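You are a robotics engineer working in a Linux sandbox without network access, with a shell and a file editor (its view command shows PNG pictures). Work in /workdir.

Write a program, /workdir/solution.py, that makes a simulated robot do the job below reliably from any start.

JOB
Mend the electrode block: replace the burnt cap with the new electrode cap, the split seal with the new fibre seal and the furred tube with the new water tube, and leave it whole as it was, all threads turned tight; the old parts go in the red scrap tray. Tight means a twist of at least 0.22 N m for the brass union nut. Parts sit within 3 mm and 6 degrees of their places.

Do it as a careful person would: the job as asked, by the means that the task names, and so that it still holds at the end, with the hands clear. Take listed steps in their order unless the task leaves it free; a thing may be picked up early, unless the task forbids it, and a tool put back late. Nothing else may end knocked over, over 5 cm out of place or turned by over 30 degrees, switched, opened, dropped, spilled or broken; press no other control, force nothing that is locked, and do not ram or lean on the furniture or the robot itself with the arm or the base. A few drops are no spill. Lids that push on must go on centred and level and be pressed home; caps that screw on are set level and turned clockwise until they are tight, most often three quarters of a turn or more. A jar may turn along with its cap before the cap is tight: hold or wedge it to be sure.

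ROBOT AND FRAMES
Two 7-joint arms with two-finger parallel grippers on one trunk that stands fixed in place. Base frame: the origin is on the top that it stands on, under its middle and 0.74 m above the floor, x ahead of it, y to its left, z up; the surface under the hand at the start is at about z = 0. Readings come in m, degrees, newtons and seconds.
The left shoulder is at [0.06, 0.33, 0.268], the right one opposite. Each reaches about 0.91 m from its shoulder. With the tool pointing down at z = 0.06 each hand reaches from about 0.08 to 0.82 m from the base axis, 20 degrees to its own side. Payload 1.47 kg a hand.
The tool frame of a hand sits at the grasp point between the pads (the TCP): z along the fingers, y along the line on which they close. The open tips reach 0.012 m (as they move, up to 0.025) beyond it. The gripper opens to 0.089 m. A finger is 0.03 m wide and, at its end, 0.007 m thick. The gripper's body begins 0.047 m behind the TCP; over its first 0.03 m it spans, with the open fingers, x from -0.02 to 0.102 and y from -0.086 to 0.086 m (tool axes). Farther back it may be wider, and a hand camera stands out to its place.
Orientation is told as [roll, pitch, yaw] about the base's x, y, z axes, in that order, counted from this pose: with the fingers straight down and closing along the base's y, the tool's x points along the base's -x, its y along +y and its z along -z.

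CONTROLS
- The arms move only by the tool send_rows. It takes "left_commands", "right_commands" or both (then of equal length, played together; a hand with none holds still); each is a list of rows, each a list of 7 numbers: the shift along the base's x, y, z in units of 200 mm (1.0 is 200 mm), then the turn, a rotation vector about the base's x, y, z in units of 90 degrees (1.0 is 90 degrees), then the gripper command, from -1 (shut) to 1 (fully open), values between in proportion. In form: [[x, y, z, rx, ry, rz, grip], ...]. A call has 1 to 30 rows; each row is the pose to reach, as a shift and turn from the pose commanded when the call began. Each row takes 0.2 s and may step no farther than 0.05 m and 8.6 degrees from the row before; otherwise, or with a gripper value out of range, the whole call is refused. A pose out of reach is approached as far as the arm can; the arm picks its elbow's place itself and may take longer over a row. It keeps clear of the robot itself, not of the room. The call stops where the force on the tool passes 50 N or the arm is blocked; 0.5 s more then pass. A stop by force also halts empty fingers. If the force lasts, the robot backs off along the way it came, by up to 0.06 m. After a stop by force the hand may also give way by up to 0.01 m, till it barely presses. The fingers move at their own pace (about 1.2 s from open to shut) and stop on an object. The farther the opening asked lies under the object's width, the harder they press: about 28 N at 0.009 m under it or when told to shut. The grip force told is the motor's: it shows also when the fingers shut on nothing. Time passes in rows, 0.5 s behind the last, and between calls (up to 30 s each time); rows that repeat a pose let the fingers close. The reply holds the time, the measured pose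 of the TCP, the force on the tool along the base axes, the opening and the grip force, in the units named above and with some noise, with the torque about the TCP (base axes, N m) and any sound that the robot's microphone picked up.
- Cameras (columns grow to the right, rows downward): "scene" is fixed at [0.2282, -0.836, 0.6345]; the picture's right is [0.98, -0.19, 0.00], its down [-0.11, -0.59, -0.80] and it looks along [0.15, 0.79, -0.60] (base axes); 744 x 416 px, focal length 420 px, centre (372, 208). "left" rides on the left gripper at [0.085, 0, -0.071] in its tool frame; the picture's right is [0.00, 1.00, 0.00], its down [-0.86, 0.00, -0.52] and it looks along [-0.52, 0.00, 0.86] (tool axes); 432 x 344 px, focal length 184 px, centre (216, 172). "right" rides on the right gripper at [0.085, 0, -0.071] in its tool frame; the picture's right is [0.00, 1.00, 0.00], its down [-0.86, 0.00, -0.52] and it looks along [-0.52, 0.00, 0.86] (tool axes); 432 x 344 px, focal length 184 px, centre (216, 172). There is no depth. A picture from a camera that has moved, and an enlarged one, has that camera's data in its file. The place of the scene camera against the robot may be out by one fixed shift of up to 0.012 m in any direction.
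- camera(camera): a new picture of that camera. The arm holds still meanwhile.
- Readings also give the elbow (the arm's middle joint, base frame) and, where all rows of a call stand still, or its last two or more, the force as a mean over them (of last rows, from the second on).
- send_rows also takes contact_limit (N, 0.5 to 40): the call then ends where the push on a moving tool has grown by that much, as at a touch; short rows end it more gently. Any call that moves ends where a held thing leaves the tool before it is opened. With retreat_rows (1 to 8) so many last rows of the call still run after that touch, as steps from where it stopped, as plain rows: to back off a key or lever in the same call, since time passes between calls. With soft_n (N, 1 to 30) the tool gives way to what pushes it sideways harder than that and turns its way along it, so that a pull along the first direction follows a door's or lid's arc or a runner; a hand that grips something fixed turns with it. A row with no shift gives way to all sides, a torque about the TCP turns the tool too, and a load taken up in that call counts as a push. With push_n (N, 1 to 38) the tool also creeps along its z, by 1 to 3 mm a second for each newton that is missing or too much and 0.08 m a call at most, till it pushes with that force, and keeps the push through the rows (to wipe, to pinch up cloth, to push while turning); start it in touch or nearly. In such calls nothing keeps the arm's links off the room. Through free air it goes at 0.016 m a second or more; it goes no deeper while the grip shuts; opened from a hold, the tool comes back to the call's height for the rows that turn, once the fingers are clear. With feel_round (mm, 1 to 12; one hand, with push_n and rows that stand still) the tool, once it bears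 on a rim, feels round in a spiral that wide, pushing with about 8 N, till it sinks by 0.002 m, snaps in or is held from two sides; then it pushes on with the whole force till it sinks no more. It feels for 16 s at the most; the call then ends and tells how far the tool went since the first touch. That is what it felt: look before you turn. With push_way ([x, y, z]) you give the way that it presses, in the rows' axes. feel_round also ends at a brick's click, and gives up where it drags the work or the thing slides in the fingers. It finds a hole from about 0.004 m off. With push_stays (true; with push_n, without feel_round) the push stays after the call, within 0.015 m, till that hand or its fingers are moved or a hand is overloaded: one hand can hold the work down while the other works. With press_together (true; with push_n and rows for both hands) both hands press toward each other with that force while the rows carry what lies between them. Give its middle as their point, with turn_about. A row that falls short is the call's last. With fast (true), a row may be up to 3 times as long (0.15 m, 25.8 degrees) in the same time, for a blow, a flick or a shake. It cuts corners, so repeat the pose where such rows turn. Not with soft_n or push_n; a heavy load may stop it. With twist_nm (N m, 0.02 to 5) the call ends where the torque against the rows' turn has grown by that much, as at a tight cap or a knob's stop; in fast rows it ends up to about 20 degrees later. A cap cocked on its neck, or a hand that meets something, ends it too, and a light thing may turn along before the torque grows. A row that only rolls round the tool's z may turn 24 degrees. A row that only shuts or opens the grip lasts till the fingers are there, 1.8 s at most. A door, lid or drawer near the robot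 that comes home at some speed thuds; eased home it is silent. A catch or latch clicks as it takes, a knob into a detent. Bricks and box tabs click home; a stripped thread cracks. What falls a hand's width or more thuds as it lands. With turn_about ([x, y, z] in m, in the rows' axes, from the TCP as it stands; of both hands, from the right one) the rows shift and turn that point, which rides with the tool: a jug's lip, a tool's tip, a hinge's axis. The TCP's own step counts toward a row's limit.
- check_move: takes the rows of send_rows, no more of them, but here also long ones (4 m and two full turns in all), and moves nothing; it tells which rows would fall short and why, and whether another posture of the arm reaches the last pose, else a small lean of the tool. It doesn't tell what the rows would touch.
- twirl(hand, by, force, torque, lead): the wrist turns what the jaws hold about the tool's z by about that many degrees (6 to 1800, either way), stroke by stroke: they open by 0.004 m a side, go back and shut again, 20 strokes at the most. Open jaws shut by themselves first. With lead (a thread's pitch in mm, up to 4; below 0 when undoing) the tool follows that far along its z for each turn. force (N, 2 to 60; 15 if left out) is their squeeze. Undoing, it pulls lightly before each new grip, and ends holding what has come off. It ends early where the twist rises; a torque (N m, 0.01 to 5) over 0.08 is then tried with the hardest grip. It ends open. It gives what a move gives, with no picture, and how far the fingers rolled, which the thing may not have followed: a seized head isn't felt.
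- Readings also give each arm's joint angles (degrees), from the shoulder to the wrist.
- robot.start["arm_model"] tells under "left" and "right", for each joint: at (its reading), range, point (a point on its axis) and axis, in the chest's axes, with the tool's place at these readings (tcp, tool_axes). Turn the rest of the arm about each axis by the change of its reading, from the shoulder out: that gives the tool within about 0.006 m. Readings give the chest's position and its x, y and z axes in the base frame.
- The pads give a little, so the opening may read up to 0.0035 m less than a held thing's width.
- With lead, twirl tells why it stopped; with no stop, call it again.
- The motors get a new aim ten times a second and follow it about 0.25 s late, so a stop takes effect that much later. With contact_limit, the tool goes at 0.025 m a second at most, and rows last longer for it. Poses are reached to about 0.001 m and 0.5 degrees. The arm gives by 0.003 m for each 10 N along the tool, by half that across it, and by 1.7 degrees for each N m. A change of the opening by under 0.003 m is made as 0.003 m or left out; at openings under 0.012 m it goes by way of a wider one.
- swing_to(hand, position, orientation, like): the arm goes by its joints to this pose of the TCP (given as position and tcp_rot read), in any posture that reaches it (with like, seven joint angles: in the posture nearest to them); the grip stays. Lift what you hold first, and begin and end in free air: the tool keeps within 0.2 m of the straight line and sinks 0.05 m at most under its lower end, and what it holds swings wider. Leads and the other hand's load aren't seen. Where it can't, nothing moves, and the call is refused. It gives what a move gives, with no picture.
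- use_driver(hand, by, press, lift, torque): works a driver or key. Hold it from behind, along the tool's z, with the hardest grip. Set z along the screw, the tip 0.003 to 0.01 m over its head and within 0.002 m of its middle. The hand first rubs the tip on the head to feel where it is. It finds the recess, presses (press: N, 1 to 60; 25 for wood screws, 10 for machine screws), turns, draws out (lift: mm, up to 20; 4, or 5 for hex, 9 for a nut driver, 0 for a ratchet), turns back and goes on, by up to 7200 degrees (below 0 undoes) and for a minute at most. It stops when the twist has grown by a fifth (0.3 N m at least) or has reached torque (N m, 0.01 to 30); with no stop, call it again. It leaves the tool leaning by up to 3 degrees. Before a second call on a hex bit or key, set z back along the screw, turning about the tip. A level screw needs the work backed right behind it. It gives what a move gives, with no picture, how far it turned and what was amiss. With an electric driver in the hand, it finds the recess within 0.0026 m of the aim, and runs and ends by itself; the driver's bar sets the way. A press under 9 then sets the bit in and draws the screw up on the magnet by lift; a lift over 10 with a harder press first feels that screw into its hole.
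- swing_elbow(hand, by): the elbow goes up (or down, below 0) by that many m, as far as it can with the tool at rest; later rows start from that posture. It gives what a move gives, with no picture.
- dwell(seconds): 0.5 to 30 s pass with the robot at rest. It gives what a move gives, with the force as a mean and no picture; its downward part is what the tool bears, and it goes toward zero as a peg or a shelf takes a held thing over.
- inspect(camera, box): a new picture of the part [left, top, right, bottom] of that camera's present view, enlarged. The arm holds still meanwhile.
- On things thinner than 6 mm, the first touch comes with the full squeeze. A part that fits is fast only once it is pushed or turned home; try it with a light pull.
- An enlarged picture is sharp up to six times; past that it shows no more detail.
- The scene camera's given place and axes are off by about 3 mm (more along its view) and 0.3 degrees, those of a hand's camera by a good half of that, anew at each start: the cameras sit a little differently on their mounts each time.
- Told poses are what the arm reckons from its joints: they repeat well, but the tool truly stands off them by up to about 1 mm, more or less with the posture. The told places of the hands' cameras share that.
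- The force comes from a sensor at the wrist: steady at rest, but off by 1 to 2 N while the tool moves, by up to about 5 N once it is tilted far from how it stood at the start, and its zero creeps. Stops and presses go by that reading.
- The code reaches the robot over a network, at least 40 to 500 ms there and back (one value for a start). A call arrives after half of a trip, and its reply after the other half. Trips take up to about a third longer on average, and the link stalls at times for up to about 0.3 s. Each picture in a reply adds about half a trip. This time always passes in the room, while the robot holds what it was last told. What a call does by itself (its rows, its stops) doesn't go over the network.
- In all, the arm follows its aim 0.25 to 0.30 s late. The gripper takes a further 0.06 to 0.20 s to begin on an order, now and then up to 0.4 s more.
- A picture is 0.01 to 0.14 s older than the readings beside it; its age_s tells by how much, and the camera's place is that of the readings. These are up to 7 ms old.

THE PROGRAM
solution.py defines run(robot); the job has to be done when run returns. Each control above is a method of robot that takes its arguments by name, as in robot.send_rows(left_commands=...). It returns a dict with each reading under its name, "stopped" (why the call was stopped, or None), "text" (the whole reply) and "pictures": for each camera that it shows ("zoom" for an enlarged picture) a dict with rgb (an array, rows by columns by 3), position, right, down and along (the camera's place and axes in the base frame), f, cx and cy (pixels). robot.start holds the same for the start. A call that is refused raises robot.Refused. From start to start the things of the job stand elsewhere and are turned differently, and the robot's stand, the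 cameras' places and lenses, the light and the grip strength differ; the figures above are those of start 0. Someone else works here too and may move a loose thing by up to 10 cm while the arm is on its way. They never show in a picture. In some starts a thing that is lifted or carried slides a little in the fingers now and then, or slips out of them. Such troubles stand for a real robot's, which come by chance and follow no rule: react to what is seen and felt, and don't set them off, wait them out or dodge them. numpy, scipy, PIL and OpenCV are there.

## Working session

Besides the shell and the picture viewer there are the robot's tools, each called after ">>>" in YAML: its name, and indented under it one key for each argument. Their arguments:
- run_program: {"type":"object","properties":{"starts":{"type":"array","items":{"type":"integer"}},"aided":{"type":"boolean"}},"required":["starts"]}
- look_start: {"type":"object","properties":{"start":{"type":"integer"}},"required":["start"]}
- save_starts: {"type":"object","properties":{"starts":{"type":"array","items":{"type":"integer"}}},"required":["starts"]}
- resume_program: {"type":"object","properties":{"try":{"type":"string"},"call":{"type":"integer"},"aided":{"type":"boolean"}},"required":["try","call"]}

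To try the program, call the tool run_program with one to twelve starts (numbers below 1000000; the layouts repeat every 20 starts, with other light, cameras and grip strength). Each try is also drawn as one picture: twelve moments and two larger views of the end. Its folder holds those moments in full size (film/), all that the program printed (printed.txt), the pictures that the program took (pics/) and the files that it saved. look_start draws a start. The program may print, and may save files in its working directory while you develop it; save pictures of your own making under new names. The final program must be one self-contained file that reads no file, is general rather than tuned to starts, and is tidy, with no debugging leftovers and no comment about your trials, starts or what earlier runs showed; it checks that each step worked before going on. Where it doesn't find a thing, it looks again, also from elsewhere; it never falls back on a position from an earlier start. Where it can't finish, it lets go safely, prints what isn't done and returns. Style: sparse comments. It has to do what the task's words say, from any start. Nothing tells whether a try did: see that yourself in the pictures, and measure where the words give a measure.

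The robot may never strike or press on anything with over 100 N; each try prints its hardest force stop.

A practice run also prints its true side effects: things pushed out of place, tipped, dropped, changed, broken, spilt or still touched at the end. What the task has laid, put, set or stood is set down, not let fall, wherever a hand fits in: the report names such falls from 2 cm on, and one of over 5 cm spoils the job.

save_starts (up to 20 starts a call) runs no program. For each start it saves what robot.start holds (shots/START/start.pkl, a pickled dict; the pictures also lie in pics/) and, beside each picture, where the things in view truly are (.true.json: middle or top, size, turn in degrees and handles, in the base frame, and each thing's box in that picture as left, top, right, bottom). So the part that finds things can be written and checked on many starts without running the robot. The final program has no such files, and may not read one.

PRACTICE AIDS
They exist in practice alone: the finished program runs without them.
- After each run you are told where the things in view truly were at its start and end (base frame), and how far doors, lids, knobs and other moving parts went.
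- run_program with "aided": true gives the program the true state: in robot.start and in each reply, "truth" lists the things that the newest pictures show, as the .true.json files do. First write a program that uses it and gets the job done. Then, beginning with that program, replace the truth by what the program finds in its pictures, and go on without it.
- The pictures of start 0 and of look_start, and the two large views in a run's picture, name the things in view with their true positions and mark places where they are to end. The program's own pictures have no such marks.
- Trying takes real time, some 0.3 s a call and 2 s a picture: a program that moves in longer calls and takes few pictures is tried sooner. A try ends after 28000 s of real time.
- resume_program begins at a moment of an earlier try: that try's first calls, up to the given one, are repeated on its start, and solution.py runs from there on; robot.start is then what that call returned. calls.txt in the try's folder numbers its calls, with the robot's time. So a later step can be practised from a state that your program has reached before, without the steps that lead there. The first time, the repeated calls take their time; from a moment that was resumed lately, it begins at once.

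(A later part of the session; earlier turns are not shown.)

```bash
cd /workdir; cat src/p4_work.py
```

```text
# Azimuth (outward) and distance from the shoulder, wrist angle and pitch.
LOOKOUTS = [(20, 0.30, 135, 15), (-45, 0.55, 0, 0), (-35, 0.34, -135, 10), (-55, 0.46, -135, 8), (-10, 0.44, 0, 0),
            (-65, 0.30, 0, 0), (-10, 0.30, 0, 0), (45, 0.30, 0, 0)]
TIP_OVER = 45


class Worker:
    """Finding, taking and placing things, with one arm at a time."""

    def __init__(self, robot):
        self.arms = self.left, self.right = Arm(robot, "left"), Arm(robot, "right")
        self.arm, self.bench, self.views = self.right, None, {}

    def swing(self, azimuth, radius, wrist, pitch=0.0, z=0.36):
        arm = self.arm
        p = at_height(arm.shoulder + radius * heading(arm.sign * azimuth), z)
        arm.swing(p, attitude(arm.yaw(p, wrist), pitch))

    def park(self):
        self.swing(65, 0.38, -120, z=0.33)

    def use(self, arm, spot=None):
        """Goes on with that arm, or with the other one if it alone reaches the spot."""
        if spot is not None and not arm.reaches(spot):
            arm = next((other for other in self.arms if other.reaches(spot)), arm)
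        if arm is not self.arm:
            self.park()
        self.arm = arm
        return arm

    def view_from(self, arm, lookout):
        self.use(arm)
        self.swing(*lookout)
        if not arm.held and arm.opening < FULL_OPENING:
            arm.jaws(FULL_OPENING)
        view = arm.look()
        view.earlier = self.views.get((arm, lookout))
        return view

    def look_round(self, arms):
        for lookouts in (LOOKOUTS[:3], LOOKOUTS[3:]):
            for arm, lookout in product(arms, lookouts):
                with suppress(Unreachable):
                    yield self.view_from(arm, lookout)

    def seek(self, find, name, views, arms):
        """The first find in these views, or else in new ones from all round."""
        for view in chain(list(views), self.look_round(arms)):
            for found in find(view):
                return found
        raise Trouble(f"the {name} was not found")

    def overlook(self, point):
        arm = self.arm
        reach = arm.radius(point)
        reach, wrist = (max(reach + 0.05, 0.23), 0) if reach < 0.3 else (min(reach - 0.05, 0.62), -135)
        p = at_height(arm.shoulder + reach * heading(arm.azimuth(point)), 0.22)
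        arm.travel(p, attitude(arm.yaw(p, wrist)))

    def survey(self):
        """Finds the block, the board and the tray. The pictures are kept, to show later what has changed."""
        for key in product(self.arms, LOOKOUTS[:3]):
            with suppress(Unreachable):
                self.views[key] = self.view_from(*key)
        views = list(self.views.values())[::-1]
        sockets = self.seek(find_sockets, "electrode block", views, self.arms)
        holes, small_holes = self.seek(find_board, "parts board", views, self.arms)
        self.bench = Bench(sockets, holes, small_holes, self.seek(find_tray, "scrap tray", views, self.arms[::-1]))
        log('bench', sockets[0] * 1000, holes[0] * 1000, small_holes[0] * 1000, self.bench.tray.middle * 1000)  # dev

    def both_sides(self, p, point, radius, turn=0):
        """Two enlarged views of a point from opposite sides, in which errors of height cancel."""
        arm = self.arm
        wrist = np.copysign(90, arm.wound())
        arm.travel(p, attitude(arm.yaw(p, wrist + turn)))
        view = arm.look(point, radius)
        arm.roll(-2 * arm.sign * wrist)
        return [view, arm.look(point, radius)]

    def calibrate(self, index):
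        """Learns how the hand's camera sits by viewing one electrode from two sides and two heights."""
        arm, socket = self.arm, self.bench.sockets[index]
        arm.opening = 0.06
        sightings = []
        for z in (0.24, 0.165):
            for view in self.both_sides(at_height(socket, z), socket + UP * 0.09, 0.05):
                axes = view.hand[1].T
                ways = [freedoms(np.diag([0.01, 0.01, 0.0003])), freedoms(-0.002 * axes, -0.004 * axes, view.eye)]
                sightings.append(Sighting(ELECTRODE, view, socket, UP, np.vstack(ways)))
        start = np.mean([search(s, 0.014, 2) for s in sightings], axis=0)
        amounts, quality = refine(sightings, start, (0.0012, 0.0012, 0.0008, *BLURS))
        log('calibrate', arm.side, socket * 1000 + amounts[:3] * [10, 10, .3], amounts[3:6] * 2, amounts[6:] * 0.23, round(quality, 2))  # dev
        if quality < 0.35:
            raise Trouble("the electrodes could not be measured")
        arm.mount = arm.mount + amounts[3:] * np.repeat([0.002, 0.004], 3)
        self.bench.sockets += amounts[:3] * [0.01, 0.01, 0]

    def measure_socket(self, index):
        socket = self.bench.sockets[index]
        self.arm.opening = 0.054
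        fit = locate(ELECTRODE, self.both_sides(at_height(socket, 0.165), socket + UP * 0.087, 0.053), socket, UP, lift=0.001)
        if fit.quality < 0.3:
            raise Trouble("an electrode could not be measured")
        self.bench.correct(index, fit.origin)

    def crowding(self, p, R, opening):
        """How tight a pose is; with a leaning tool the wrist, the forearm and any strain count too."""
        limbs = self.arm.limbs(p, R) if R[2, 2] > -0.94 else []
        return self.bench.crowding(p, R, opening, limbs or []) + 5 * (limbs is None)

    def stance(self, point, cost, up=-UP):
        """The attitude of least cost in which the hand can work at the point, with the tool's way up pointing up."""
        arm = self.arm

        def option(wrist):
            R = arm.lean(point) @ attitude(arm.yaw(point, wrist)) @ aligning(up, -UP)
            if not arm.held:
                R = aligning(R[:, 1], unit(R[:, 1] * [1, 1, 0])) @ R
            reach = arm.radius(point - 0.2 * R[:, 2])
            strain = max(NEAR - reach, reach - FAR, 0) * 50 + max(abs(wrist) - 135, 0) / 50
            return cost(R) + strain + abs(wrist + 120) / 1000, wrist, R
        widest = 160 if arm.held or NEAR - 0.02 < arm.radius(point) < FAR + 0.01 else 30
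        return min(map(option, range(-widest, widest + 1, 5)))[2]

    def peer(self, point):
        """Brings the empty hand over the point, turned to where it has most room."""
        self.hover(point, self.stance(point, lambda R: self.crowding(point - R[:, 2] * 0.025, R, self.arm.opening)))

    def hover(self, tips, R):
        arm, p = self.arm, tips - R[:, 2] * 0.085
        if R[2, 2] > -0.8 > arm.R[2, 2]:
            arm.travel(arm.aloft(p), attitude(angles(R)[0]))
        arm.travel(p, R)

    def picture(self, shape, origin, axis, margin):
        return self.arm.look(origin + axis * (shape.low + shape.high) / 2, shape.radius + 0.35 * (shape.high - shape.low) + margin)

    def sidelong(self, point, yaw, within):
        """Whether there is room to come at the point with the tool leaning far over."""
        R = attitude(yaw, TIP_OVER)
        p = at_height(point, max(point[2], 0.012))
        return all(self.crowding(p - back * R[:, 2], R, 0.054) < within for back in (0.02, 0.085))

    def clearing(self, taker):
        """A new spot and an attitude in which to set the held part down, such that the taker can go on with it."""
        arm = self.arm
        foot, up = arm.rest()
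        spots = sorted(self.bench.free_spots({arm, taker})[::3], key=lambda spot: abs(apart(spot, arm.p) - 0.08))
        for (now, later), spot, wrist in product([(0.02, 0.02), (0.3, 0.3), (0.3, np.inf)], spots, range(-135, 136, 15)):
            R = attitude(arm.yaw(spot, wrist)) @ aligning(up, -UP)
            axis = R @ arm.grasp[1]
            yaw = bearing(axis) if axis[2] > -0.8 else arm.yaw(spot, wrist)
            if self.crowding(spot - R @ foot, R, 0.05) < now and (
                    axis[2] > 0.8 or taker is not arm or all(self.sidelong(spot, yaw + off, later) for off in (0, -12, 12))):
                return spot, R
        raise Trouble("there is no room to stand a part up")

    def attack(self, part):
        """The attitude in which to take the part as it lies: leaning far over where it can be stood up from there."""
        arm, bench, axis = self.arm, self.bench, part.axis
        arm.opening = part.width + 0.016
        if axis[2] < 0.8 and not part.worn and not part.missed:
            yaws = bearing(axis) + np.arange(0, 360, 15 if axis[2] < -0.8 else 180 if part.kind.reversible else 360)
            for yaw in sorted(yaws, key=lambda yaw: abs(abs(arm.wrist(part.origin, yaw)) - 100)):
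                if self.sidelong(part.middle(), yaw, 0.5):
                    return attitude(yaw, TIP_OVER)
        across = bench.inward if part.kind is SEAL and abs(part.origin[2] - BAR_TOP) < 0.003 else axis

        def cost(R):
            tips, opening = bench.foothold(part, R)
            shallow = max(part.bite(tips, R) - part.hold()[2] + 0.007 * (axis[2] < 0.8), 0)
            return (self.crowding(tips - R[:, 2] * tip_reach(part.width), R, opening) + 500 * shallow - 50 * opening
                    + 30 * (R[:, 1] @ across) ** 2 + sum(3 * (R[:, 1] @ way) ** 16 for way in part.missed))
        R = self.stance(part.hold(), cost)
        if (part.worn or axis[2] < 0.8) and not bench.fixes(part):
            leaning = [self.stance(part.hold(), cost, unit(np.array([x, 0, -1]))) for x in (-0.45, 0.45)]
            R = min([R] + leaning, key=lambda other: cost(other) + 0.5 * (other is not R))
        return R

    def approach(self, part):
        """Brings the open hand before the part, in another way if the first is out of reach."""
        R = self.attack(part)
        try:
            self.hover(part.hold(), R)
        except Unreachable:
            part.missed.append(R[:, 1])
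            R = self.attack(part)
            self.hover(part.hold(), R)
        return R

    def confirm(self, part, origin, axis=UP):
        """Looks closely for the part in about this pose; gives the attitude in which to grip it, or None."""
        floor = min(self.bench.level(origin), origin[2] + 0.033) if axis[2] > 0.99 else self.bench.rim(part, origin, axis)
        guess = copy(part)
        for _ in range(2):
            guess.origin, guess.axis = origin, axis
            R = self.approach(guess)
            view = self.picture(part.shape, origin, axis, 0.012)
            fit = locate(part.shape, [view], origin, axis, floor - 0.001)
            body = part.shape.body(fit.origin, fit.axis)
            log('   colour', part.name, round(view.share(part.colour, body[body[:, 2] > floor]), 2))  # dev
            if fit.quality < 0.35 or view.share(part.colour, body[body[:, 2] > floor]) < 0.4:
                return None
            if apart(fit.origin, origin) < 0.005:
                part.origin, part.axis = fit.origin, fit.axis
                return R
            origin, axis = fit.origin, fit.axis

    def leads(self, part):
        """Where the part may be: where it was last, wherever something like it shows, and where it would be hidden."""
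        bench, views = self.bench, list(self.views.values())
        last = part.middle() if part.origin is not None else next(iter(part.places), None)
        nooks = [bench.behind(along, 0.055) for along in np.linspace(-0.14, 0.14, 6)]

        def nearest(spots):
            return sorted(spots, key=lambda spot: spot[0] if last is None else apart(spot, last))
        if last is not None:
            views, nooks = [], nooks + [last + 0.055 * heading(degrees) for degrees in range(0, 360, 60)]
            yield last
            with suppress(Unreachable):
                self.overlook(last)
                views.append(self.arm.look(at_height(last, bench.level(last)), 0.12))
        for view in chain(views, self.look_round(sorted(self.arms, key=lambda arm: arm is not self.arm))):
            yield from nearest(bench.patches(view, part))
        yield from nearest(nooks)

    def examine(self, part, spot, turn):
        """Looks for the part near the spot, however it lies; gives the attitude in which to grip it, or None."""
        self.arm.opening, spot = 0.06, at_height(spot, self.bench.level(spot) + part.shape.radius)
        if apart(spot, self.bench.tray.middle) < 0.13:
            self.overlook(self.bench.tray.middle)
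            self.bench.move_tray(next(find_tray(self.arm.look()), self.bench.tray))
        fit = self.bench.recognise(part, self.both_sides(self.arm.aloft(spot), spot, 0.045 + part.shape.high / 2, turn), spot)
        R = fit and self.confirm(part, fit.origin, fit.axis)
        if R is None and fit and fit.quality > 0.76:  # Something may hide it from the close view.
            part.origin, part.axis = fit.origin, fit.axis
            R = self.approach(part)
        return R

    def find(self, part, arm):
        """Tries the places where the part should stand, then those where it may lie; gives the attitude to grip it in."""
        for turn in (0, 45):
            examined = []
            for count, spot in enumerate(chain(part.places, self.leads(part))):
                if any(apart(spot, other) < 0.025 for other in examined):
                    continue
                self.use(arm, spot)
                with suppress(Unreachable):
                    if count < len(part.places):
                        R = self.confirm(part, spot)
                    else:
                        examined.append(spot)
                        R = self.examine(part, spot, turn)
                    if R is not None:
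                        return R
        raise Missing(f"the {part.name} was not found")

    def fetch(self, part, arm):
        """Takes the part up, wherever it is by now; a good one that has fallen over is first stood up again."""
        self.bench.loose.discard(part)
        for _ in range(8):
            if not self.arm.held:
                self.grip(part, self.find(part, arm))
            if self.arm is arm and (part.worn or not part.fallen):
                return
            spot, way = self.clearing(arm)
            self.lower(spot, lambda R: 100 * np.sum((R - way) ** 2))
            self.let_go(spot)
        raise Trouble(f"the {part.name} could not be stood up")

    def rake(self, part, *felt):
        """Rolls or drags the part away from what it lies against, with the fingers shut."""
        arm, (off, clear, shift) = self.arm, self.bench.way_out(part, list(felt))
        away = unit(shift)
        tips = at_height(part.middle(), part.top()) + off * clear + 0.003 * (away - off * (away @ off))
        arm.opening = 0
        R = self.stance(tips, lambda R: self.crowding(tips - R[:, 2] * tip_reach(0), R, 0) + 30 * (R[:, 1] @ off) ** 2)
        self.hover(tips, R)
        left = np.linalg.norm(shift) + abs(np.cross(part.axis, shift)[2])  # What rolls goes half as far as the finger.
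        for stroke in np.trim_zeros(np.diff(np.minimum([0, 0.006, 0.018, 0.042], left))):
            arm.move(tips - R[:, 2] * tip_reach(0) + UP * 0.007, step=0.005, contact_limit=6)
            arm.feel(-UP * 0.01, 2.5, step=0.002)
            stopped = arm.move(arm.p + away * stroke, step=0.001, push_n=3, push_way=[0, 0, -1], contact_limit=7)
            log('NOTE', 'rake', part.name, part.middle() * 1000, off, shift * 1000, stroke, (arm.p + R[:, 2] * tip_reach(0)) * 1000, arm.force, stopped)  # dev
            arm.move(arm.p + UP * 0.01, step=0.005)
            if stopped:
                break

    def grip(self, part, R):
        arm, bench, reach = self.arm, self.bench, R[:, 2] * tip_reach(part.width)
        tips, opening = bench.foothold(part, R)
        needed = max(part.middle()[2], part.hold()[2], bench.level(part.middle()) + 0.002)
        needed += part.width / 8 if abs(part.axis[2]) < 0.8 else 0.001
        if part.bite(tips, R) > needed:
            self.rake(part)
            raise Trouble(f"the {part.name} lay too close to a wall")
        p, arm.opening = tips - reach, opening
        part.missed.append(R[:, 1])
        over = p + UP * (max(part.top(), TRAY_RIM) - tips[2] + 0.008 + 0.015 * abs(R[2, 0]))
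        if (any(arm.move(goal, R, step=0.005, contact_limit=6) for goal in (over, p))
                and arm.p[2] > p[2] + 0.003 and part.bite(arm.p + reach, R) > needed):
            if len(part.missed) > 1 and not bench.fixes(part):
                felt = arm.contact(), 0, 0, 0, 0.004, (arm.p + reach)[2]
                log('NOTE', 'felt', felt[0] * 1000, felt[5], arm.force, arm.torque)  # dev
                self.hover(part.hold(), R)
                self.rake(part, felt)
            raise Trouble(f"the fingers met something at the {part.name}")
        arm.settle(at_height(p, arm.p[2]) if arm.stop else p, R, within=0.0006)
        if part.kind is SEAL and (len(part.missed) > 1 or tips[2] > part.hold()[2] + 0.0005):
            arm.feel(-UP * 0.0015, 2.5, step=0.0005)
        arm.jaws(part.kind.squeeze)
        log('grip', part.name, arm.width, arm.squeeze, part.axis, angles(R))  # dev
        if not arm.grips(part):
            arm.jaws(opening)
            raise Trouble(f"the {part.name} was not between the fingers")
        axis = unit(arm.R.T @ part.axis * [1, 0, 1])
        origin = arm.R.T @ (part.hold() - arm.p) * [1, 0, 1] - axis * (part.axis @ (part.hold() - part.origin))
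        if part.kind.reversible and axis[2] > 0:
            origin, axis = origin + axis * part.shape.high, -axis
        arm.held, arm.grasp, part.fallen = part, (origin, axis), part.axis[2] < 0.8
        part.places = [] if part.fallen else [part.origin]
        arm.move(arm.p + (part.axis if bench.rim(part, part.origin, part.axis) > 0 else UP) * 0.02, step=0.005)
        part.missed = []

    def regard(self):
        """Measures how the held part sits in the fingers; it may have slid down or swung."""
        arm, part = self.arm, self.arm.held
        origin, axis = arm.p + arm.R @ arm.grasp[0], arm.R @ arm.grasp[1]
        view = self.picture(part.shape, origin - UP * 0.004, axis, 0.01)
        x, y, z = arm.R.T
        guesses = [(0, 0.0005), (0.004, 0.0005), (0.008, 0.0005), (0.012, 0.0005), (0, 0.004), (0.006, 0.004)]
        guesses += [(slid, 0.0005) for slid in np.arange(0.016, part.shape.high - part.kind.grip, 0.004)]
        fits = []
        for slid, loose in guesses:
            if slid > 0.012 and max(fit.quality for fit in fits) > 0.45:
                break
            ways = freedoms([0.003 * UP, loose * x, 0.0005 * y], [0.05 * y, 0.01 * x], arm.p + 0.016 * z)
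            sighting = Sighting(part.shape, view, origin - UP * slid, axis, ways[[0, 3, 1, 2, 4]])
            amounts, quality = refine([sighting], search(sighting, 0.003, 2 if loose < 0.001 else 3))
            fits.append(Fit(*sighting.pose(amounts), quality - 0.05 * (slid > 0) - 0.08 * (loose > 0.001)))
        fit = max(fits, key=lambda fit: fit.quality)
        log('regard', part.name, 'was', arm.grasp[0] * 1000, np.degrees(arm.grasp[1][:2]), 'seen', arm.R.T @ (fit.origin - arm.p) * 1000, np.degrees(arm.R.T @ fit.axis)[:2], 'q', np.array([f.quality for f in fits]))  # dev
        if np.linalg.norm(fit.origin - origin) > 0.0025 or fit.quality < 0.45: log('NOTE', 'slid', part.name, arm.R.T @ (fit.origin - origin) * 1000, np.degrees(arm.R.T @ fit.axis)[:2], round(fit.quality, 2))  # dev
        if fit.quality > 0.35:
            arm.grasp = arm.R.T @ (fit.origin - arm.p), arm.R.T @ fit.axis

    def underside(self):
        return self.arm.p + self.arm.R @ self.arm.rest()[0]

    def carry(self, point, height, wish=lambda R: 0.0):
        """Brings the held part to that height over the point, ready to be set down."""
        arm = self.arm
        foot, up = arm.rest()
        R = self.stance(point, lambda R: self.crowding(point - R @ foot, R, arm.held.width + 0.012) + wish(R), up)
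        arm.travel(point + UP * height - R @ foot, R)

    def let_go(self, place):
        arm, part = self.arm, self.arm.held
        arm.held = None
        part.follow(arm)
        part.places = [place] if part.axis[2] > 0.9 else []
        arm.jaws(part.width + 0.012)

    def insert(self, seat, entry, slack=0.003):
        """Lowers the held part into its seat; where it catches, it is eased in, then felt in, then looked at anew."""
        arm, part = self.arm, self.arm.held
        part.places.append(seat)
        aids = [] if part.kind is SEAL else [dict(force=6, rows=2, feel_round=4)]
        if part.kind not in (SEAL, TUBE):
            aids.insert(0, dict(force=8, soft_n=1))
        for _ in range(3):
            self.carry(seat, entry + 0.014)
            self.regard()
            R = aligning(arm.R @ arm.grasp[1], UP) @ arm.R
            arm.settle(seat + UP * entry, R, arm.grasp[0])
            arm.feel(-UP * (entry + 0.004), 2.5)
            for aid in [None] + aids:
                if aid:
                    arm.press(**aid)
                log('insert', part.name, aid, (self.underside() - seat) * 1000)  # dev
                if self.underside()[2] - seat[2] < slack:
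                    return self.let_go(seat)
            arm.move(arm.p + UP * (seat[2] + entry + 0.005 - self.underside()[2]), step=0.005)
        raise Trouble(f"the {part.name} did not go in")

    def lower(self, spot, wish=lambda R: 0.0):
        """Brings the held part down until it rests."""
        arm = self.arm
        self.carry(spot, 0.022, wish)
        touched = arm.feel(-UP * 0.022, 2.5, step=0.004) or arm.feel(-UP * 0.012, 2.5, step=0.002)
        if abs(self.underside()[2] - spot[2]) > 0.0025: log('NOTE', 'lowered', arm.held.name, touched, (self.underside() - spot) * 1000)  # dev
        log('lower', arm.held.name, touched, (self.underside() - spot) * 1000)  # dev
        if not touched and self.underside()[2] > spot[2]:
            raise Trouble(f"the {arm.held.name} could not be set down")

    def set_aside(self):
        part, spot = self.arm.held, min(self.bench.free_spots([self.arm]), key=lambda spot: apart(spot, self.arm.p))
        self.lower(spot)
        self.let_go(spot)
        self.bench.loose.add(part)

    def persist(self, step, tries=3):
        for left in reversed(range(tries)):
            try:
                return step()
            except Trouble as trouble:
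                if not left or isinstance(trouble, Missing):
                    raise
                print(f"Trying again: {trouble}.")

    def catch(self, part):
        """After a slip the fingers shut again. They keep a part that they caught in the air, and open otherwise."""
        arm = self.arm
        part.follow(arm)
        arm.call("dwell", seconds=1.5)
        log('SLIP', part.name, part.origin * 1000, arm.width, arm.squeeze)  # dev
        arm.look()  # dev
        if arm.grips(part) and all(apart(place, part.origin) > 0.005 for place in part.places):
            arm.held = part
            return self.regard()
        part.places = [place for place in part.places if apart(place, part.origin) < 0.03]
        arm.jaws(part.width + 0.012)

    def transfer(self, part, arm, deliver):
        """Takes the part and delivers it; one that is lost is found again, one that is held badly is taken anew."""
        def attempt():
            try:
                try:
                    self.fetch(part, arm)
                    deliver()
                finally:
                    if self.arm.held:
                        self.set_aside()
                        part.places = []
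            except Slipped:
                self.catch(part)
                raise
        self.persist(attempt, 10)
```

View /workdir/runs/075_start83/film.png

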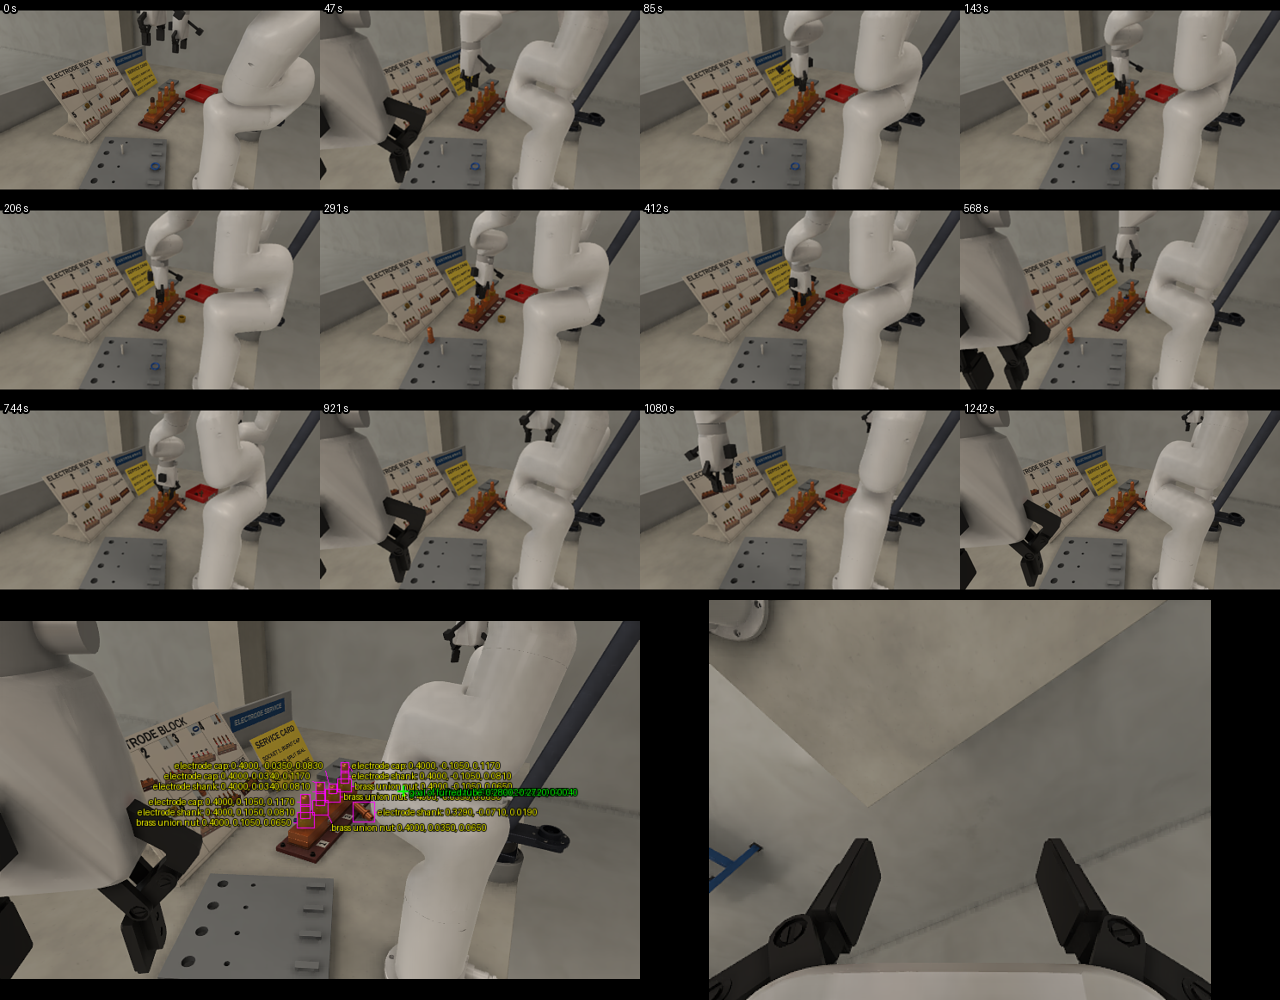

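```bash
cd /workdir; head -c 1500 runs/075_start83/calls.txt; echo ...; grep -n -i "dwell\|stop\|left the\|slip" runs/075_start83/calls.txt | cut -c1-220 | head -60; ls runs/075_start83/pics | wc -l; cat src/p1_arm.py | sed -n 1,260p
```

```text
1 3.3 s swing_to
2 9.7 s swing_to
3 9.8 s camera
4 13.4 s swing_to
5 13.6 s camera
6 17.2 s swing_to
7 17.3 s camera
8 19.2 s swing_to
9 20.9 s swing_to
10 26.9 s swing_to
11 27.0 s camera
12 30.6 s swing_to
13 30.8 s camera
14 34.4 s swing_to
15 34.5 s camera
16 38.0 s send_rows
17 38.1 s inspect
18 40.6 s send_rows
19 40.7 s inspect
20 42.2 s send_rows
21 42.3 s inspect
22 44.6 s send_rows
23 44.7 s inspect
24 47.5 s send_rows
25 47.6 s inspect
26 49.7 s send_rows
27 51.5 s send_rows
28 52.4 s send_rows
29 53.8 s send_rows
30 55.3 s send_rows
31 60.5 s send_rows
32 60.6 s camera
33 65.4 s send_rows
34 67.6 s send_rows
35 67.7 s camera
36 69.0 s send_rows
37 71.0 s send_rows
38 73.8 s swing_to
39 76.4 s swing_to
40 79.0 s swing_to
41 80.8 s send_rows
42 81.1 s inspect
43 83.5 s send_rows
44 83.6 s inspect
45 85.3 s send_rows
46 85.4 s inspect
47 87.7 s send_rows
48 87.8 s inspect
49 90.3 s send_rows
50 90.4 s inspect
51 92.7 s send_rows
52 92.8 s inspect
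53 95.2 s send_rows
54 95.3 s inspect
55 97.6 s send_rows
56 97.7 s inspect
57 103.0 s send_rows
58 103.1 s inspect
59 104.7 s send_rows
60 107.1 s send_rows
61 108.5 s send_rows
62 110.0 s send_rows
63 113.0 s send_rows
64 113.1 s inspect
65 114.2 s send_rows
66 115.0 s send_rows
67 115.8 s send_rows
68 116.7 s send_rows
69 118.5 s send_rows
70 119.8 s send_rows
71 120.8 s send_rows
72 122.2 s send_rows
73 126.1 s send_rows
74 126.9 s send_rows
75 128.1 s send_rows
76 128.2 s inspect
77 130.7 s send_rows
78 130.8 s inspect
...
199:199 355.2 s dwell
200:200 356.3 s dwell
201:201 357.4 s dwell
202:202 358.5 s dwell
203:203 359.6 s dwell
257:257 479.1 s dwell
270:270 509.7 s dwell
368:368 683.2 s dwell
369:369 684.3 s dwell
370:370 685.5 s dwell
371:371 686.6 s dwell
372:372 687.7 s dwell
338
"""Mends the electrode block: renews the burnt cap, the split seal and the furred tube, and scraps the old ones."""
from collections import namedtuple
from contextlib import suppress
from copy import copy
from itertools import chain, combinations, product

import cv2
import numpy as np
from scipy import ndimage
from scipy.spatial.transform import Rotation

UP = np.array([0.0, 0.0, 1.0])
DOWN = np.diag([-1.0, 1.0, -1.0])
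STILL = np.zeros(3), np.zeros(3)
FULL_OPENING = 0.0888
CAMERA_CORNER = np.array([0.102, 0.0, -0.047])
NEAR, FAR = 0.225, 0.675

Blob = namedtuple("Blob", "middle length width heading")
Fit = namedtuple("Fit", "origin axis quality")


class Trouble(Exception):
    """A step did not work."""


class Unreachable(Trouble):
    """The arm cannot get to a pose."""


class Missing(Trouble):
    """A part is nowhere to be seen."""


class Slipped(Trouble):
    """The fingers have lost their hold on the part."""


def unit(v):
    return v / np.linalg.norm(v, axis=-1, keepdims=True)


def wrap(degrees):
    return (degrees + 180) % 360 - 180


def heading(degrees):
    return np.array([np.cos(np.radians(degrees)), np.sin(np.radians(degrees)), 0.0])


def bearing(v):
    return np.degrees(np.arctan2(v[1], v[0]))


def at_height(p, z):
    return np.array([p[0], p[1], z])


def apart(a, b):
    return np.linalg.norm(np.asarray(a)[..., :2] - np.asarray(b)[..., :2], axis=-1)


def turned(vector):
    return Rotation.from_rotvec(vector).as_matrix()


def aligning(a, b):
    """The least turn that takes one direction into another."""
    normal = np.cross(a, b)
    return turned(normal * np.arctan2(np.linalg.norm(normal), a @ b) / max(np.linalg.norm(normal), 1e-9))


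def attitude(yaw, pitch=0.0, roll=0.0):
    return Rotation.from_euler("xyz", [roll, pitch, yaw], degrees=True).as_matrix() @ DOWN


def angles(R):
    """Yaw, pitch and roll of a tool attitude."""
    return Rotation.from_matrix(R @ DOWN.T).as_euler("xyz", degrees=True)[::-1]


def tip_reach(opening):
    """How far the fingertips stand beyond the TCP."""
    return np.interp(opening, [0, 0.008, 0.02, 0.03, 0.038, 0.046, 0.06, 0.075, FULL_OPENING],
                     [0.0244, 0.0252, 0.0254, 0.0252, 0.0244, 0.0235, 0.021, 0.0174, 0.0127])


class Arm:
    def __init__(self, robot, side):
        self.robot, self.side = robot, side
        self.sign = 1 if side == "left" else -1
        self.model = {k: np.array(v, float) for k, v in robot.start["arm_model"][side].items()}
        self.chest = np.array(robot.start["chest position"])
        self.shoulder = self.model["point"][0] + self.chest
        self.opening = FULL_OPENING
        self.held, self.grasp = None, None
        self.mount, self.sounds = np.zeros(6), []
        self.read(robot.start)
        self.first_view = View(robot.start["pictures"][side], self)

    def read(self, reply):
        def value(name):
            return np.array(reply[f"{self.side}_{name}"], float)
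        self.p, self.R = value("position"), attitude(*value("tcp_rot")[::-1])
        self.force, self.torque = value("wrist_force"), value("wrist_torque")
        self.width, self.squeeze = float(value("gripper_width")), float(value("grip_force"))
        self.joints, self.elbow = value("joint angles"), value("elbow")
        self.stop = reply["stopped"] or ""
        self.sounds += [line for line in reply["text"].splitlines() if line.startswith("heard")]

    def call(self, control, **arguments):
        try:
            self.read(getattr(self.robot, control)(**arguments))
        except self.robot.Refused as refusal:
            raise Unreachable(f"the {self.side} arm refused a move ({refusal})") from None
        if self.held and ("left the tool" in self.stop or not self.grips(self.held)):
            part, self.held = self.held, None
            raise Slipped(f"the {part.name} slipped")
        if "passed its limit" in self.stop:
            raise Unreachable(f"the {self.side} hand ran into something")

    def grips(self, part):
        return self.squeeze > 2 and -0.005 < self.width - part.width < 0.002

    def azimuth(self, p):
        return bearing(p - self.shoulder)

    def radius(self, p):
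        return apart(p, self.shoulder)

    def reaches(self, p):
        """Whether the hand gets there without meeting the other arm's base."""
        return (self.radius(p) < FAR + 0.06) & (apart(p, self.shoulder * [1, -1, 1]) > 0.27)

    def wrist(self, p, yaw):
        """The last joint's angle for this yaw, with the elbow up; its range ends at 175 degrees."""
        return wrap(180 + self.sign * (yaw - self.azimuth(p)))

    def wound(self):
        """The present wrist angle, which can pass 180 degrees when the elbow gives way."""
        return self.joints[6] + wrap(self.wrist(self.p, angles(self.R)[0]) - self.joints[6])

    def yaw(self, p, wrist):
        return self.azimuth(p) + self.sign * (wrist - 180)

    def straighten(self, within=0.1):
        """Raises an elbow that has wandered to one side, where it would meet the trunk."""
        if abs((self.elbow - self.shoulder) @ heading(self.azimuth(self.p) + 90)) > within:
            self.call("swing_elbow", hand=self.side, by=0.2)

    def forward(self, joints):
        R, shift, axes, points = np.eye(3), np.zeros(3), [], []
        for axis, point, angle in zip(self.model["axis"], self.model["point"], np.radians(joints - self.model["at"])):
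            axes.append(R @ axis)
            points.append(R @ point + shift)
            step = turned(unit(axis) * angle)
            shift, R = shift + R @ (point - step @ point), R @ step
        p = R @ self.model["tcp"] + shift
        jacobian = np.vstack([np.cross(axes, p - np.array(points)).T, np.transpose(axes)])
        return p + self.chest, R @ self.model["tool_axes"].T, jacobian, points + self.chest

    def posture(self, p, R):
        """Joint angles with the elbow up, or None where these do not reach the pose."""
        joints = np.array([-self.sign * self.azimuth(p), 0, 0, 120, 0, 60, self.wrist(p, angles(R)[0])])
        free = [0, 1, 3, 4, 5, 6]
        for _ in range(60):
            here, axes, J, _ = self.forward(joints)
            error = np.r_[p - here, Rotation.from_matrix(R @ axes.T).as_rotvec()]
            if np.linalg.norm(error) < 2e-4:
                joints[6] = wrap(joints[6])
                low, high = self.model["range"].T
                return joints if np.all((joints > low + 1) & (joints < high - 1)) else None
            J = J[:, free]
            joints[free] += np.clip(np.degrees(J.T @ np.linalg.solve(J @ J.T + 1e-4 * np.eye(6), error)), -15, 15)
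        return None

    def limbs(self, p, R):
        """Balls round the wrist and the forearm, or None where the pose strains the arm."""
        joints = self.posture(p, R)
        if joints is None or abs(joints[4]) > 90 or joints[5] < 30 or abs(joints[6]) > 165:
            return None
        elbow, wrist = self.forward(joints)[3][3:5]
        if self.radius(wrist) < 0.16 or not self.reaches(wrist):
            return None
        return [np.r_[wrist + (elbow - wrist) * t, 0.065] for t in (0, 0.2, 0.4)]

    def swing(self, p, R):
        """Goes by the joints to a pose high over the bench, in stages if it is far round, and ends with the elbow up."""
        if self.p[2] < 0.2:
            self.move(at_height(self.aloft(self.p), 0.22))
        poses = self.arc((self.p, self.R), (p, R))
        stages = int(abs(self.azimuth(p) - self.azimuth(self.p)) / 100) + 1
        for stage in range(1, stages + 1):
            p, R = poses[len(poses) * stage // stages - 1]
            like = self.posture(p, R)
            options = {} if like is None else {"like": like.tolist()}
            self.call("swing_to", hand=self.side, position=p.tolist(), orientation=angles(R)[::-1].tolist(), **options)

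    def send(self, steps, **options):
        """Plays (shift in m, turn in degrees) steps, each counted from the present pose."""
        grip = float(np.clip(2 * self.opening / FULL_OPENING - 1, -1, 1))
        rows = [[*map(float, np.divide(shift, 0.2)), *map(float, np.divide(turn, 90)), grip] for shift, turn in steps]
        self.call("send_rows", **{f"{self.side}_commands": rows}, **options)
        return bool(self.stop)

    def follow(self, poses, **options):
        """Runs through the poses and tells whether something stopped the arm."""
        for first in range(0, len(poses), 30):
            steps = [(p - self.p, Rotation.from_matrix(R @ self.R.T).as_rotvec(degrees=True))
                     for p, R in poses[first:first + 30]]
            if self.send(steps, **options):
                return True
        return False

    def line(self, start, end, step):
        (p0, R0), (p1, R1) = start, end
        turn = Rotation.from_matrix(R1 @ R0.T).as_rotvec()
        count = int(max(1, np.ceil(np.linalg.norm(p1 - p0) / step), np.ceil(np.degrees(np.linalg.norm(turn)) / 8)))
        return [(p0 + (p1 - p0) * t, turned(turn * t) @ R0) for t in np.arange(1, count + 1) / count]

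    def move(self, p, R=None, step=0.03, **options):
        return self.follow(self.line((self.p, self.R), (p, self.R if R is None else R), step), **options)

    def arc(self, start, end):
        """Poses round the shoulder that keep the last joint within its range."""
        def polar(p, R):
            yaw, pitch, roll = angles(R)
            return np.array([self.azimuth(p), self.radius(p), p[2], self.wrist(p, yaw), pitch, roll])

        def pose(v):
            p = at_height(self.shoulder + v[1] * heading(v[0]), v[2])
            return p, attitude(self.yaw(p, v[3]), v[4], v[5])
        a, b = polar(*start), polar(*end)
        a[3] = self.wound() + wrap(a[3] - self.wound())
        d = b - a
        length = np.linalg.norm([np.radians(d[0]) * max(a[1], b[1]), d[1], d[2]])
        turn = np.linalg.norm([d[0] + self.sign * d[3], d[4], d[5]])
        count = int(max(1, np.ceil(length / 0.04), np.ceil(turn / 8)))
        return [pose(a + d * t) for t in np.arange(1, count + 1) / count]

    def lean(self, p):
        """The tilt that lets the tool reach a point close to its own base or far from it."""
        degrees = np.interp(self.radius(p), [0.09, NEAR, FAR, 0.82], [30, 0, 0, -30])
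        return turned(heading(self.azimuth(p) + 90) * np.radians(degrees))

    def aloft(self, p):
        """The point over p from which the hand and its load pass above everything."""
        hang = max(self.rest()[0][2] if self.held else 0.0, -self.R[2] @ CAMERA_CORNER, 0.026)
        radius = np.clip(self.radius(p), NEAR - 0.025, FAR + 0.01)
        return at_height(self.shoulder + radius * heading(self.azimuth(p)), max(p[2], 0.152 + hang))

    def rest(self):
        """In the tool's frame: the point under the held part as it is to be set down, and the way that is then up.

        Where the camera would meet the table first, the part is left tilted a little and rights itself.
        """
        (origin, axis), shape = self.grasp, self.held.shape
        up = axis if axis[2] < -0.5 else -axis if axis[2] > 0.9 else unit(axis * axis[2] - UP)
        while True:
            foot = origin + axis * shape.high / 2 - up * shape.depth(aligning(up, UP) @ axis)
```

```bash
cd /workdir; sed -n 245,385p runs/075_start83/calls.txt | awk '{printf "%s:%s:%s  ", $1,$2,substr($4,1,4)}'; echo; ls runs/075_start83/pics | grep png | sed -n 40,110p | tr '\n' ' '; cat tmp/show.py
```

```text
245:435.2:send  246:437.2:send  247:439.2:send  248:443.5:send  249:447.5:send  250:451.8:send  251:456.4:send  252:460.7:send  253:464.6:send  254:468.9:send  255:470.3:send  256:477.0:send  257:479.1:dwel  258:480.8:send  259:483.2:send  260:483.3:insp  261:485.6:send  262:485.7:insp  263:496.9:send  264:497.0:insp  265:499.0:send  266:501.3:send  267:502.7:send  268:504.1:send  269:507.6:send  270:509.7:dwel  271:511.3:send  272:514.0:send  273:514.1:insp  274:516.4:send  275:516.5:insp  276:526.1:send  277:527.0:send  278:527.1:insp  279:529.1:send  280:531.1:send  281:533.1:send  282:534.5:send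  283:535.4:send  284:537.3:send  285:538.4:send  286:539.6:send  287:542.8:send  288:542.9:insp  289:544.1:send  290:546.9:send  291:548.4:send  292:549.8:send  293:554.3:send  294:554.4:insp  295:555.7:send  296:558.1:send  297:559.3:send  298:561.2:send  299:563.6:swin  300:566.3:swin  301:568.1:swin  302:570.3:send  303:570.4:insp  304:571.7:send  305:571.8:insp  306:574.1:send  307:575.8:send  308:577.2:send  309:578.8:send  310:584.1:send  311:584.2:came  312:590.0:send  313:591.8:send  314:593.0:send  315:593.1:came  316:594.4:send  317:596.2:send  318:599.4:swin  319:601.7:swin  320:603.1:send  321:603.3:insp  322:605.6:send  323:607.2:send  324:608.1:send  325:608.9:send  326:610.4:send  327:612.0:send  328:617.1:send  329:617.2:insp  330:618.3:send  331:622.1:send  332:623.4:send  333:624.8:send  334:624.9:insp  335:626.2:send  336:626.3:insp  337:630.3:send  338:630.4:insp  339:631.6:send  340:634.5:send  341:635.9:send  342:637.7:send  343:642.2:send  344:642.3:insp  345:644.3:send  346:645.1:send  347:646.0:send  348:646.8:send  349:650.2:send  350:651.5:send  351:654.5:send  352:654.6:insp  353:656.6:send  354:658.7:send  355:659.5:send  356:661.5:send  357:662.9:send  358:666.2:send  359:666.3:insp  360:667.6:send  361:673.5:send  362:674.7:send  363:675.5:send  364:676.4:send  365:678.0:send  366:680.1:send  367:682.1:send  368:683.2:dwel  369:684.3:dwel  370:685.5:dwel  371:686.6:dwel  372:687.7:dwel  373:689.0:send  374:694.2:send  375:698.3:send  376:699.1:send  377:700.9:send  378:706.7:send  379:711.0:send  380:711.8:send  381:713.6:send  382:718.6:send  383:722.6:send  384:723.5:send  385:724.7:send  
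183_zoom.png 192_zoom.png 198_zoom.png 200_zoom.png 202_zoom.png 211_zoom.png 218_zoom.png 224_zoom.png 272_zoom.png 274_zoom.png 276_zoom.png 278_zoom.png 280_zoom.png 300_zoom.png 303_zoom.png 305_zoom.png 315_zoom.png 317_zoom.png 320_zoom.png 331_zoom.png 337_zoom.png 347_zoom.png 349_zoom.png 355_right.png 359_right.png 366_zoom.png 374_zoom.png 379_zoom.png 381_zoom.png 383_zoom.png 390_zoom.png 398_zoom.png 406_zoom.png 455_zoom.png 457_zoom.png 459_zoom.png 461_zoom.png 463_zoom.png 465_zoom.png 467_zoom.png 469_zoom.png 471_zoom.png 474_zoom.png 476_zoom.png 479_zoom.png 483_left.png 485_left.png 490_right.png 492_zoom.png 494_zoom.png 500_left.png 502_zoom.png 504_zoom.png 510_right.png 512_right.png 518_zoom.png 520_zoom.png 526_right.png 532_left.png 534_left.png 536_left.png 538_left.png 540_left.png 544_right.png 546_right.png 549_right.png 551_right.png 553_right.png 558_zoom.png 560_zoom.png 562_zoom.png import sys,pickle,cv2,numpy as np
out,cols,w=sys.argv[1],int(sys.argv[2]),int(sys.argv[3])
ims=[]
for f in sys.argv[4:]:
    i=pickle.load(open(f,'rb'))['rgb'][...,::-1].copy(); i=cv2.resize(i,(w,int(w*344/432)),interpolation=cv2.INTER_AREA)
    cv2.putText(i,f.split('/')[-1][:-4],(3,12),0,0.4,(0,255,0),1); ims.append(i)
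while len(ims)%cols: ims.append(np.zeros_like(ims[0]))
cv2.imwrite(out,np.vstack([np.hstack(ims[k:k+cols]) for k in range(0,len(ims),cols)]))
```

```bash
cd /workdir; cat > tmp/pp.py <<'E'
import sys,cv2,numpy as np
out,cols,w,d=sys.argv[1],int(sys.argv[2]),int(sys.argv[3]),sys.argv[4]
import glob
ims=[]
for n in sys.argv[5:]:
    f=glob.glob(f'{d}/pics/{int(n):03d}_*.png')[0]
    i=cv2.resize(cv2.imread(f),(w,int(w*344/432)),interpolation=cv2.INTER_AREA)
    cv2.putText(i,n,(3,14),0,0.5,(0,255,0),1); ims.append(i)
while len(ims)%cols: ims.append(np.zeros_like(ims[0]))
cv2.imwrite(out,np.vstack([np.hstack(ims[k:k+cols]) for k in range(0,len(ims),cols)]))
E
python3 tmp/pp.py tmp/a.png 5 320 runs/075_start83 280 300 303 305 315 317 320 331 337 347 349 366 374 379 381 383 390 398 406 455
```

```text
(no output)
```

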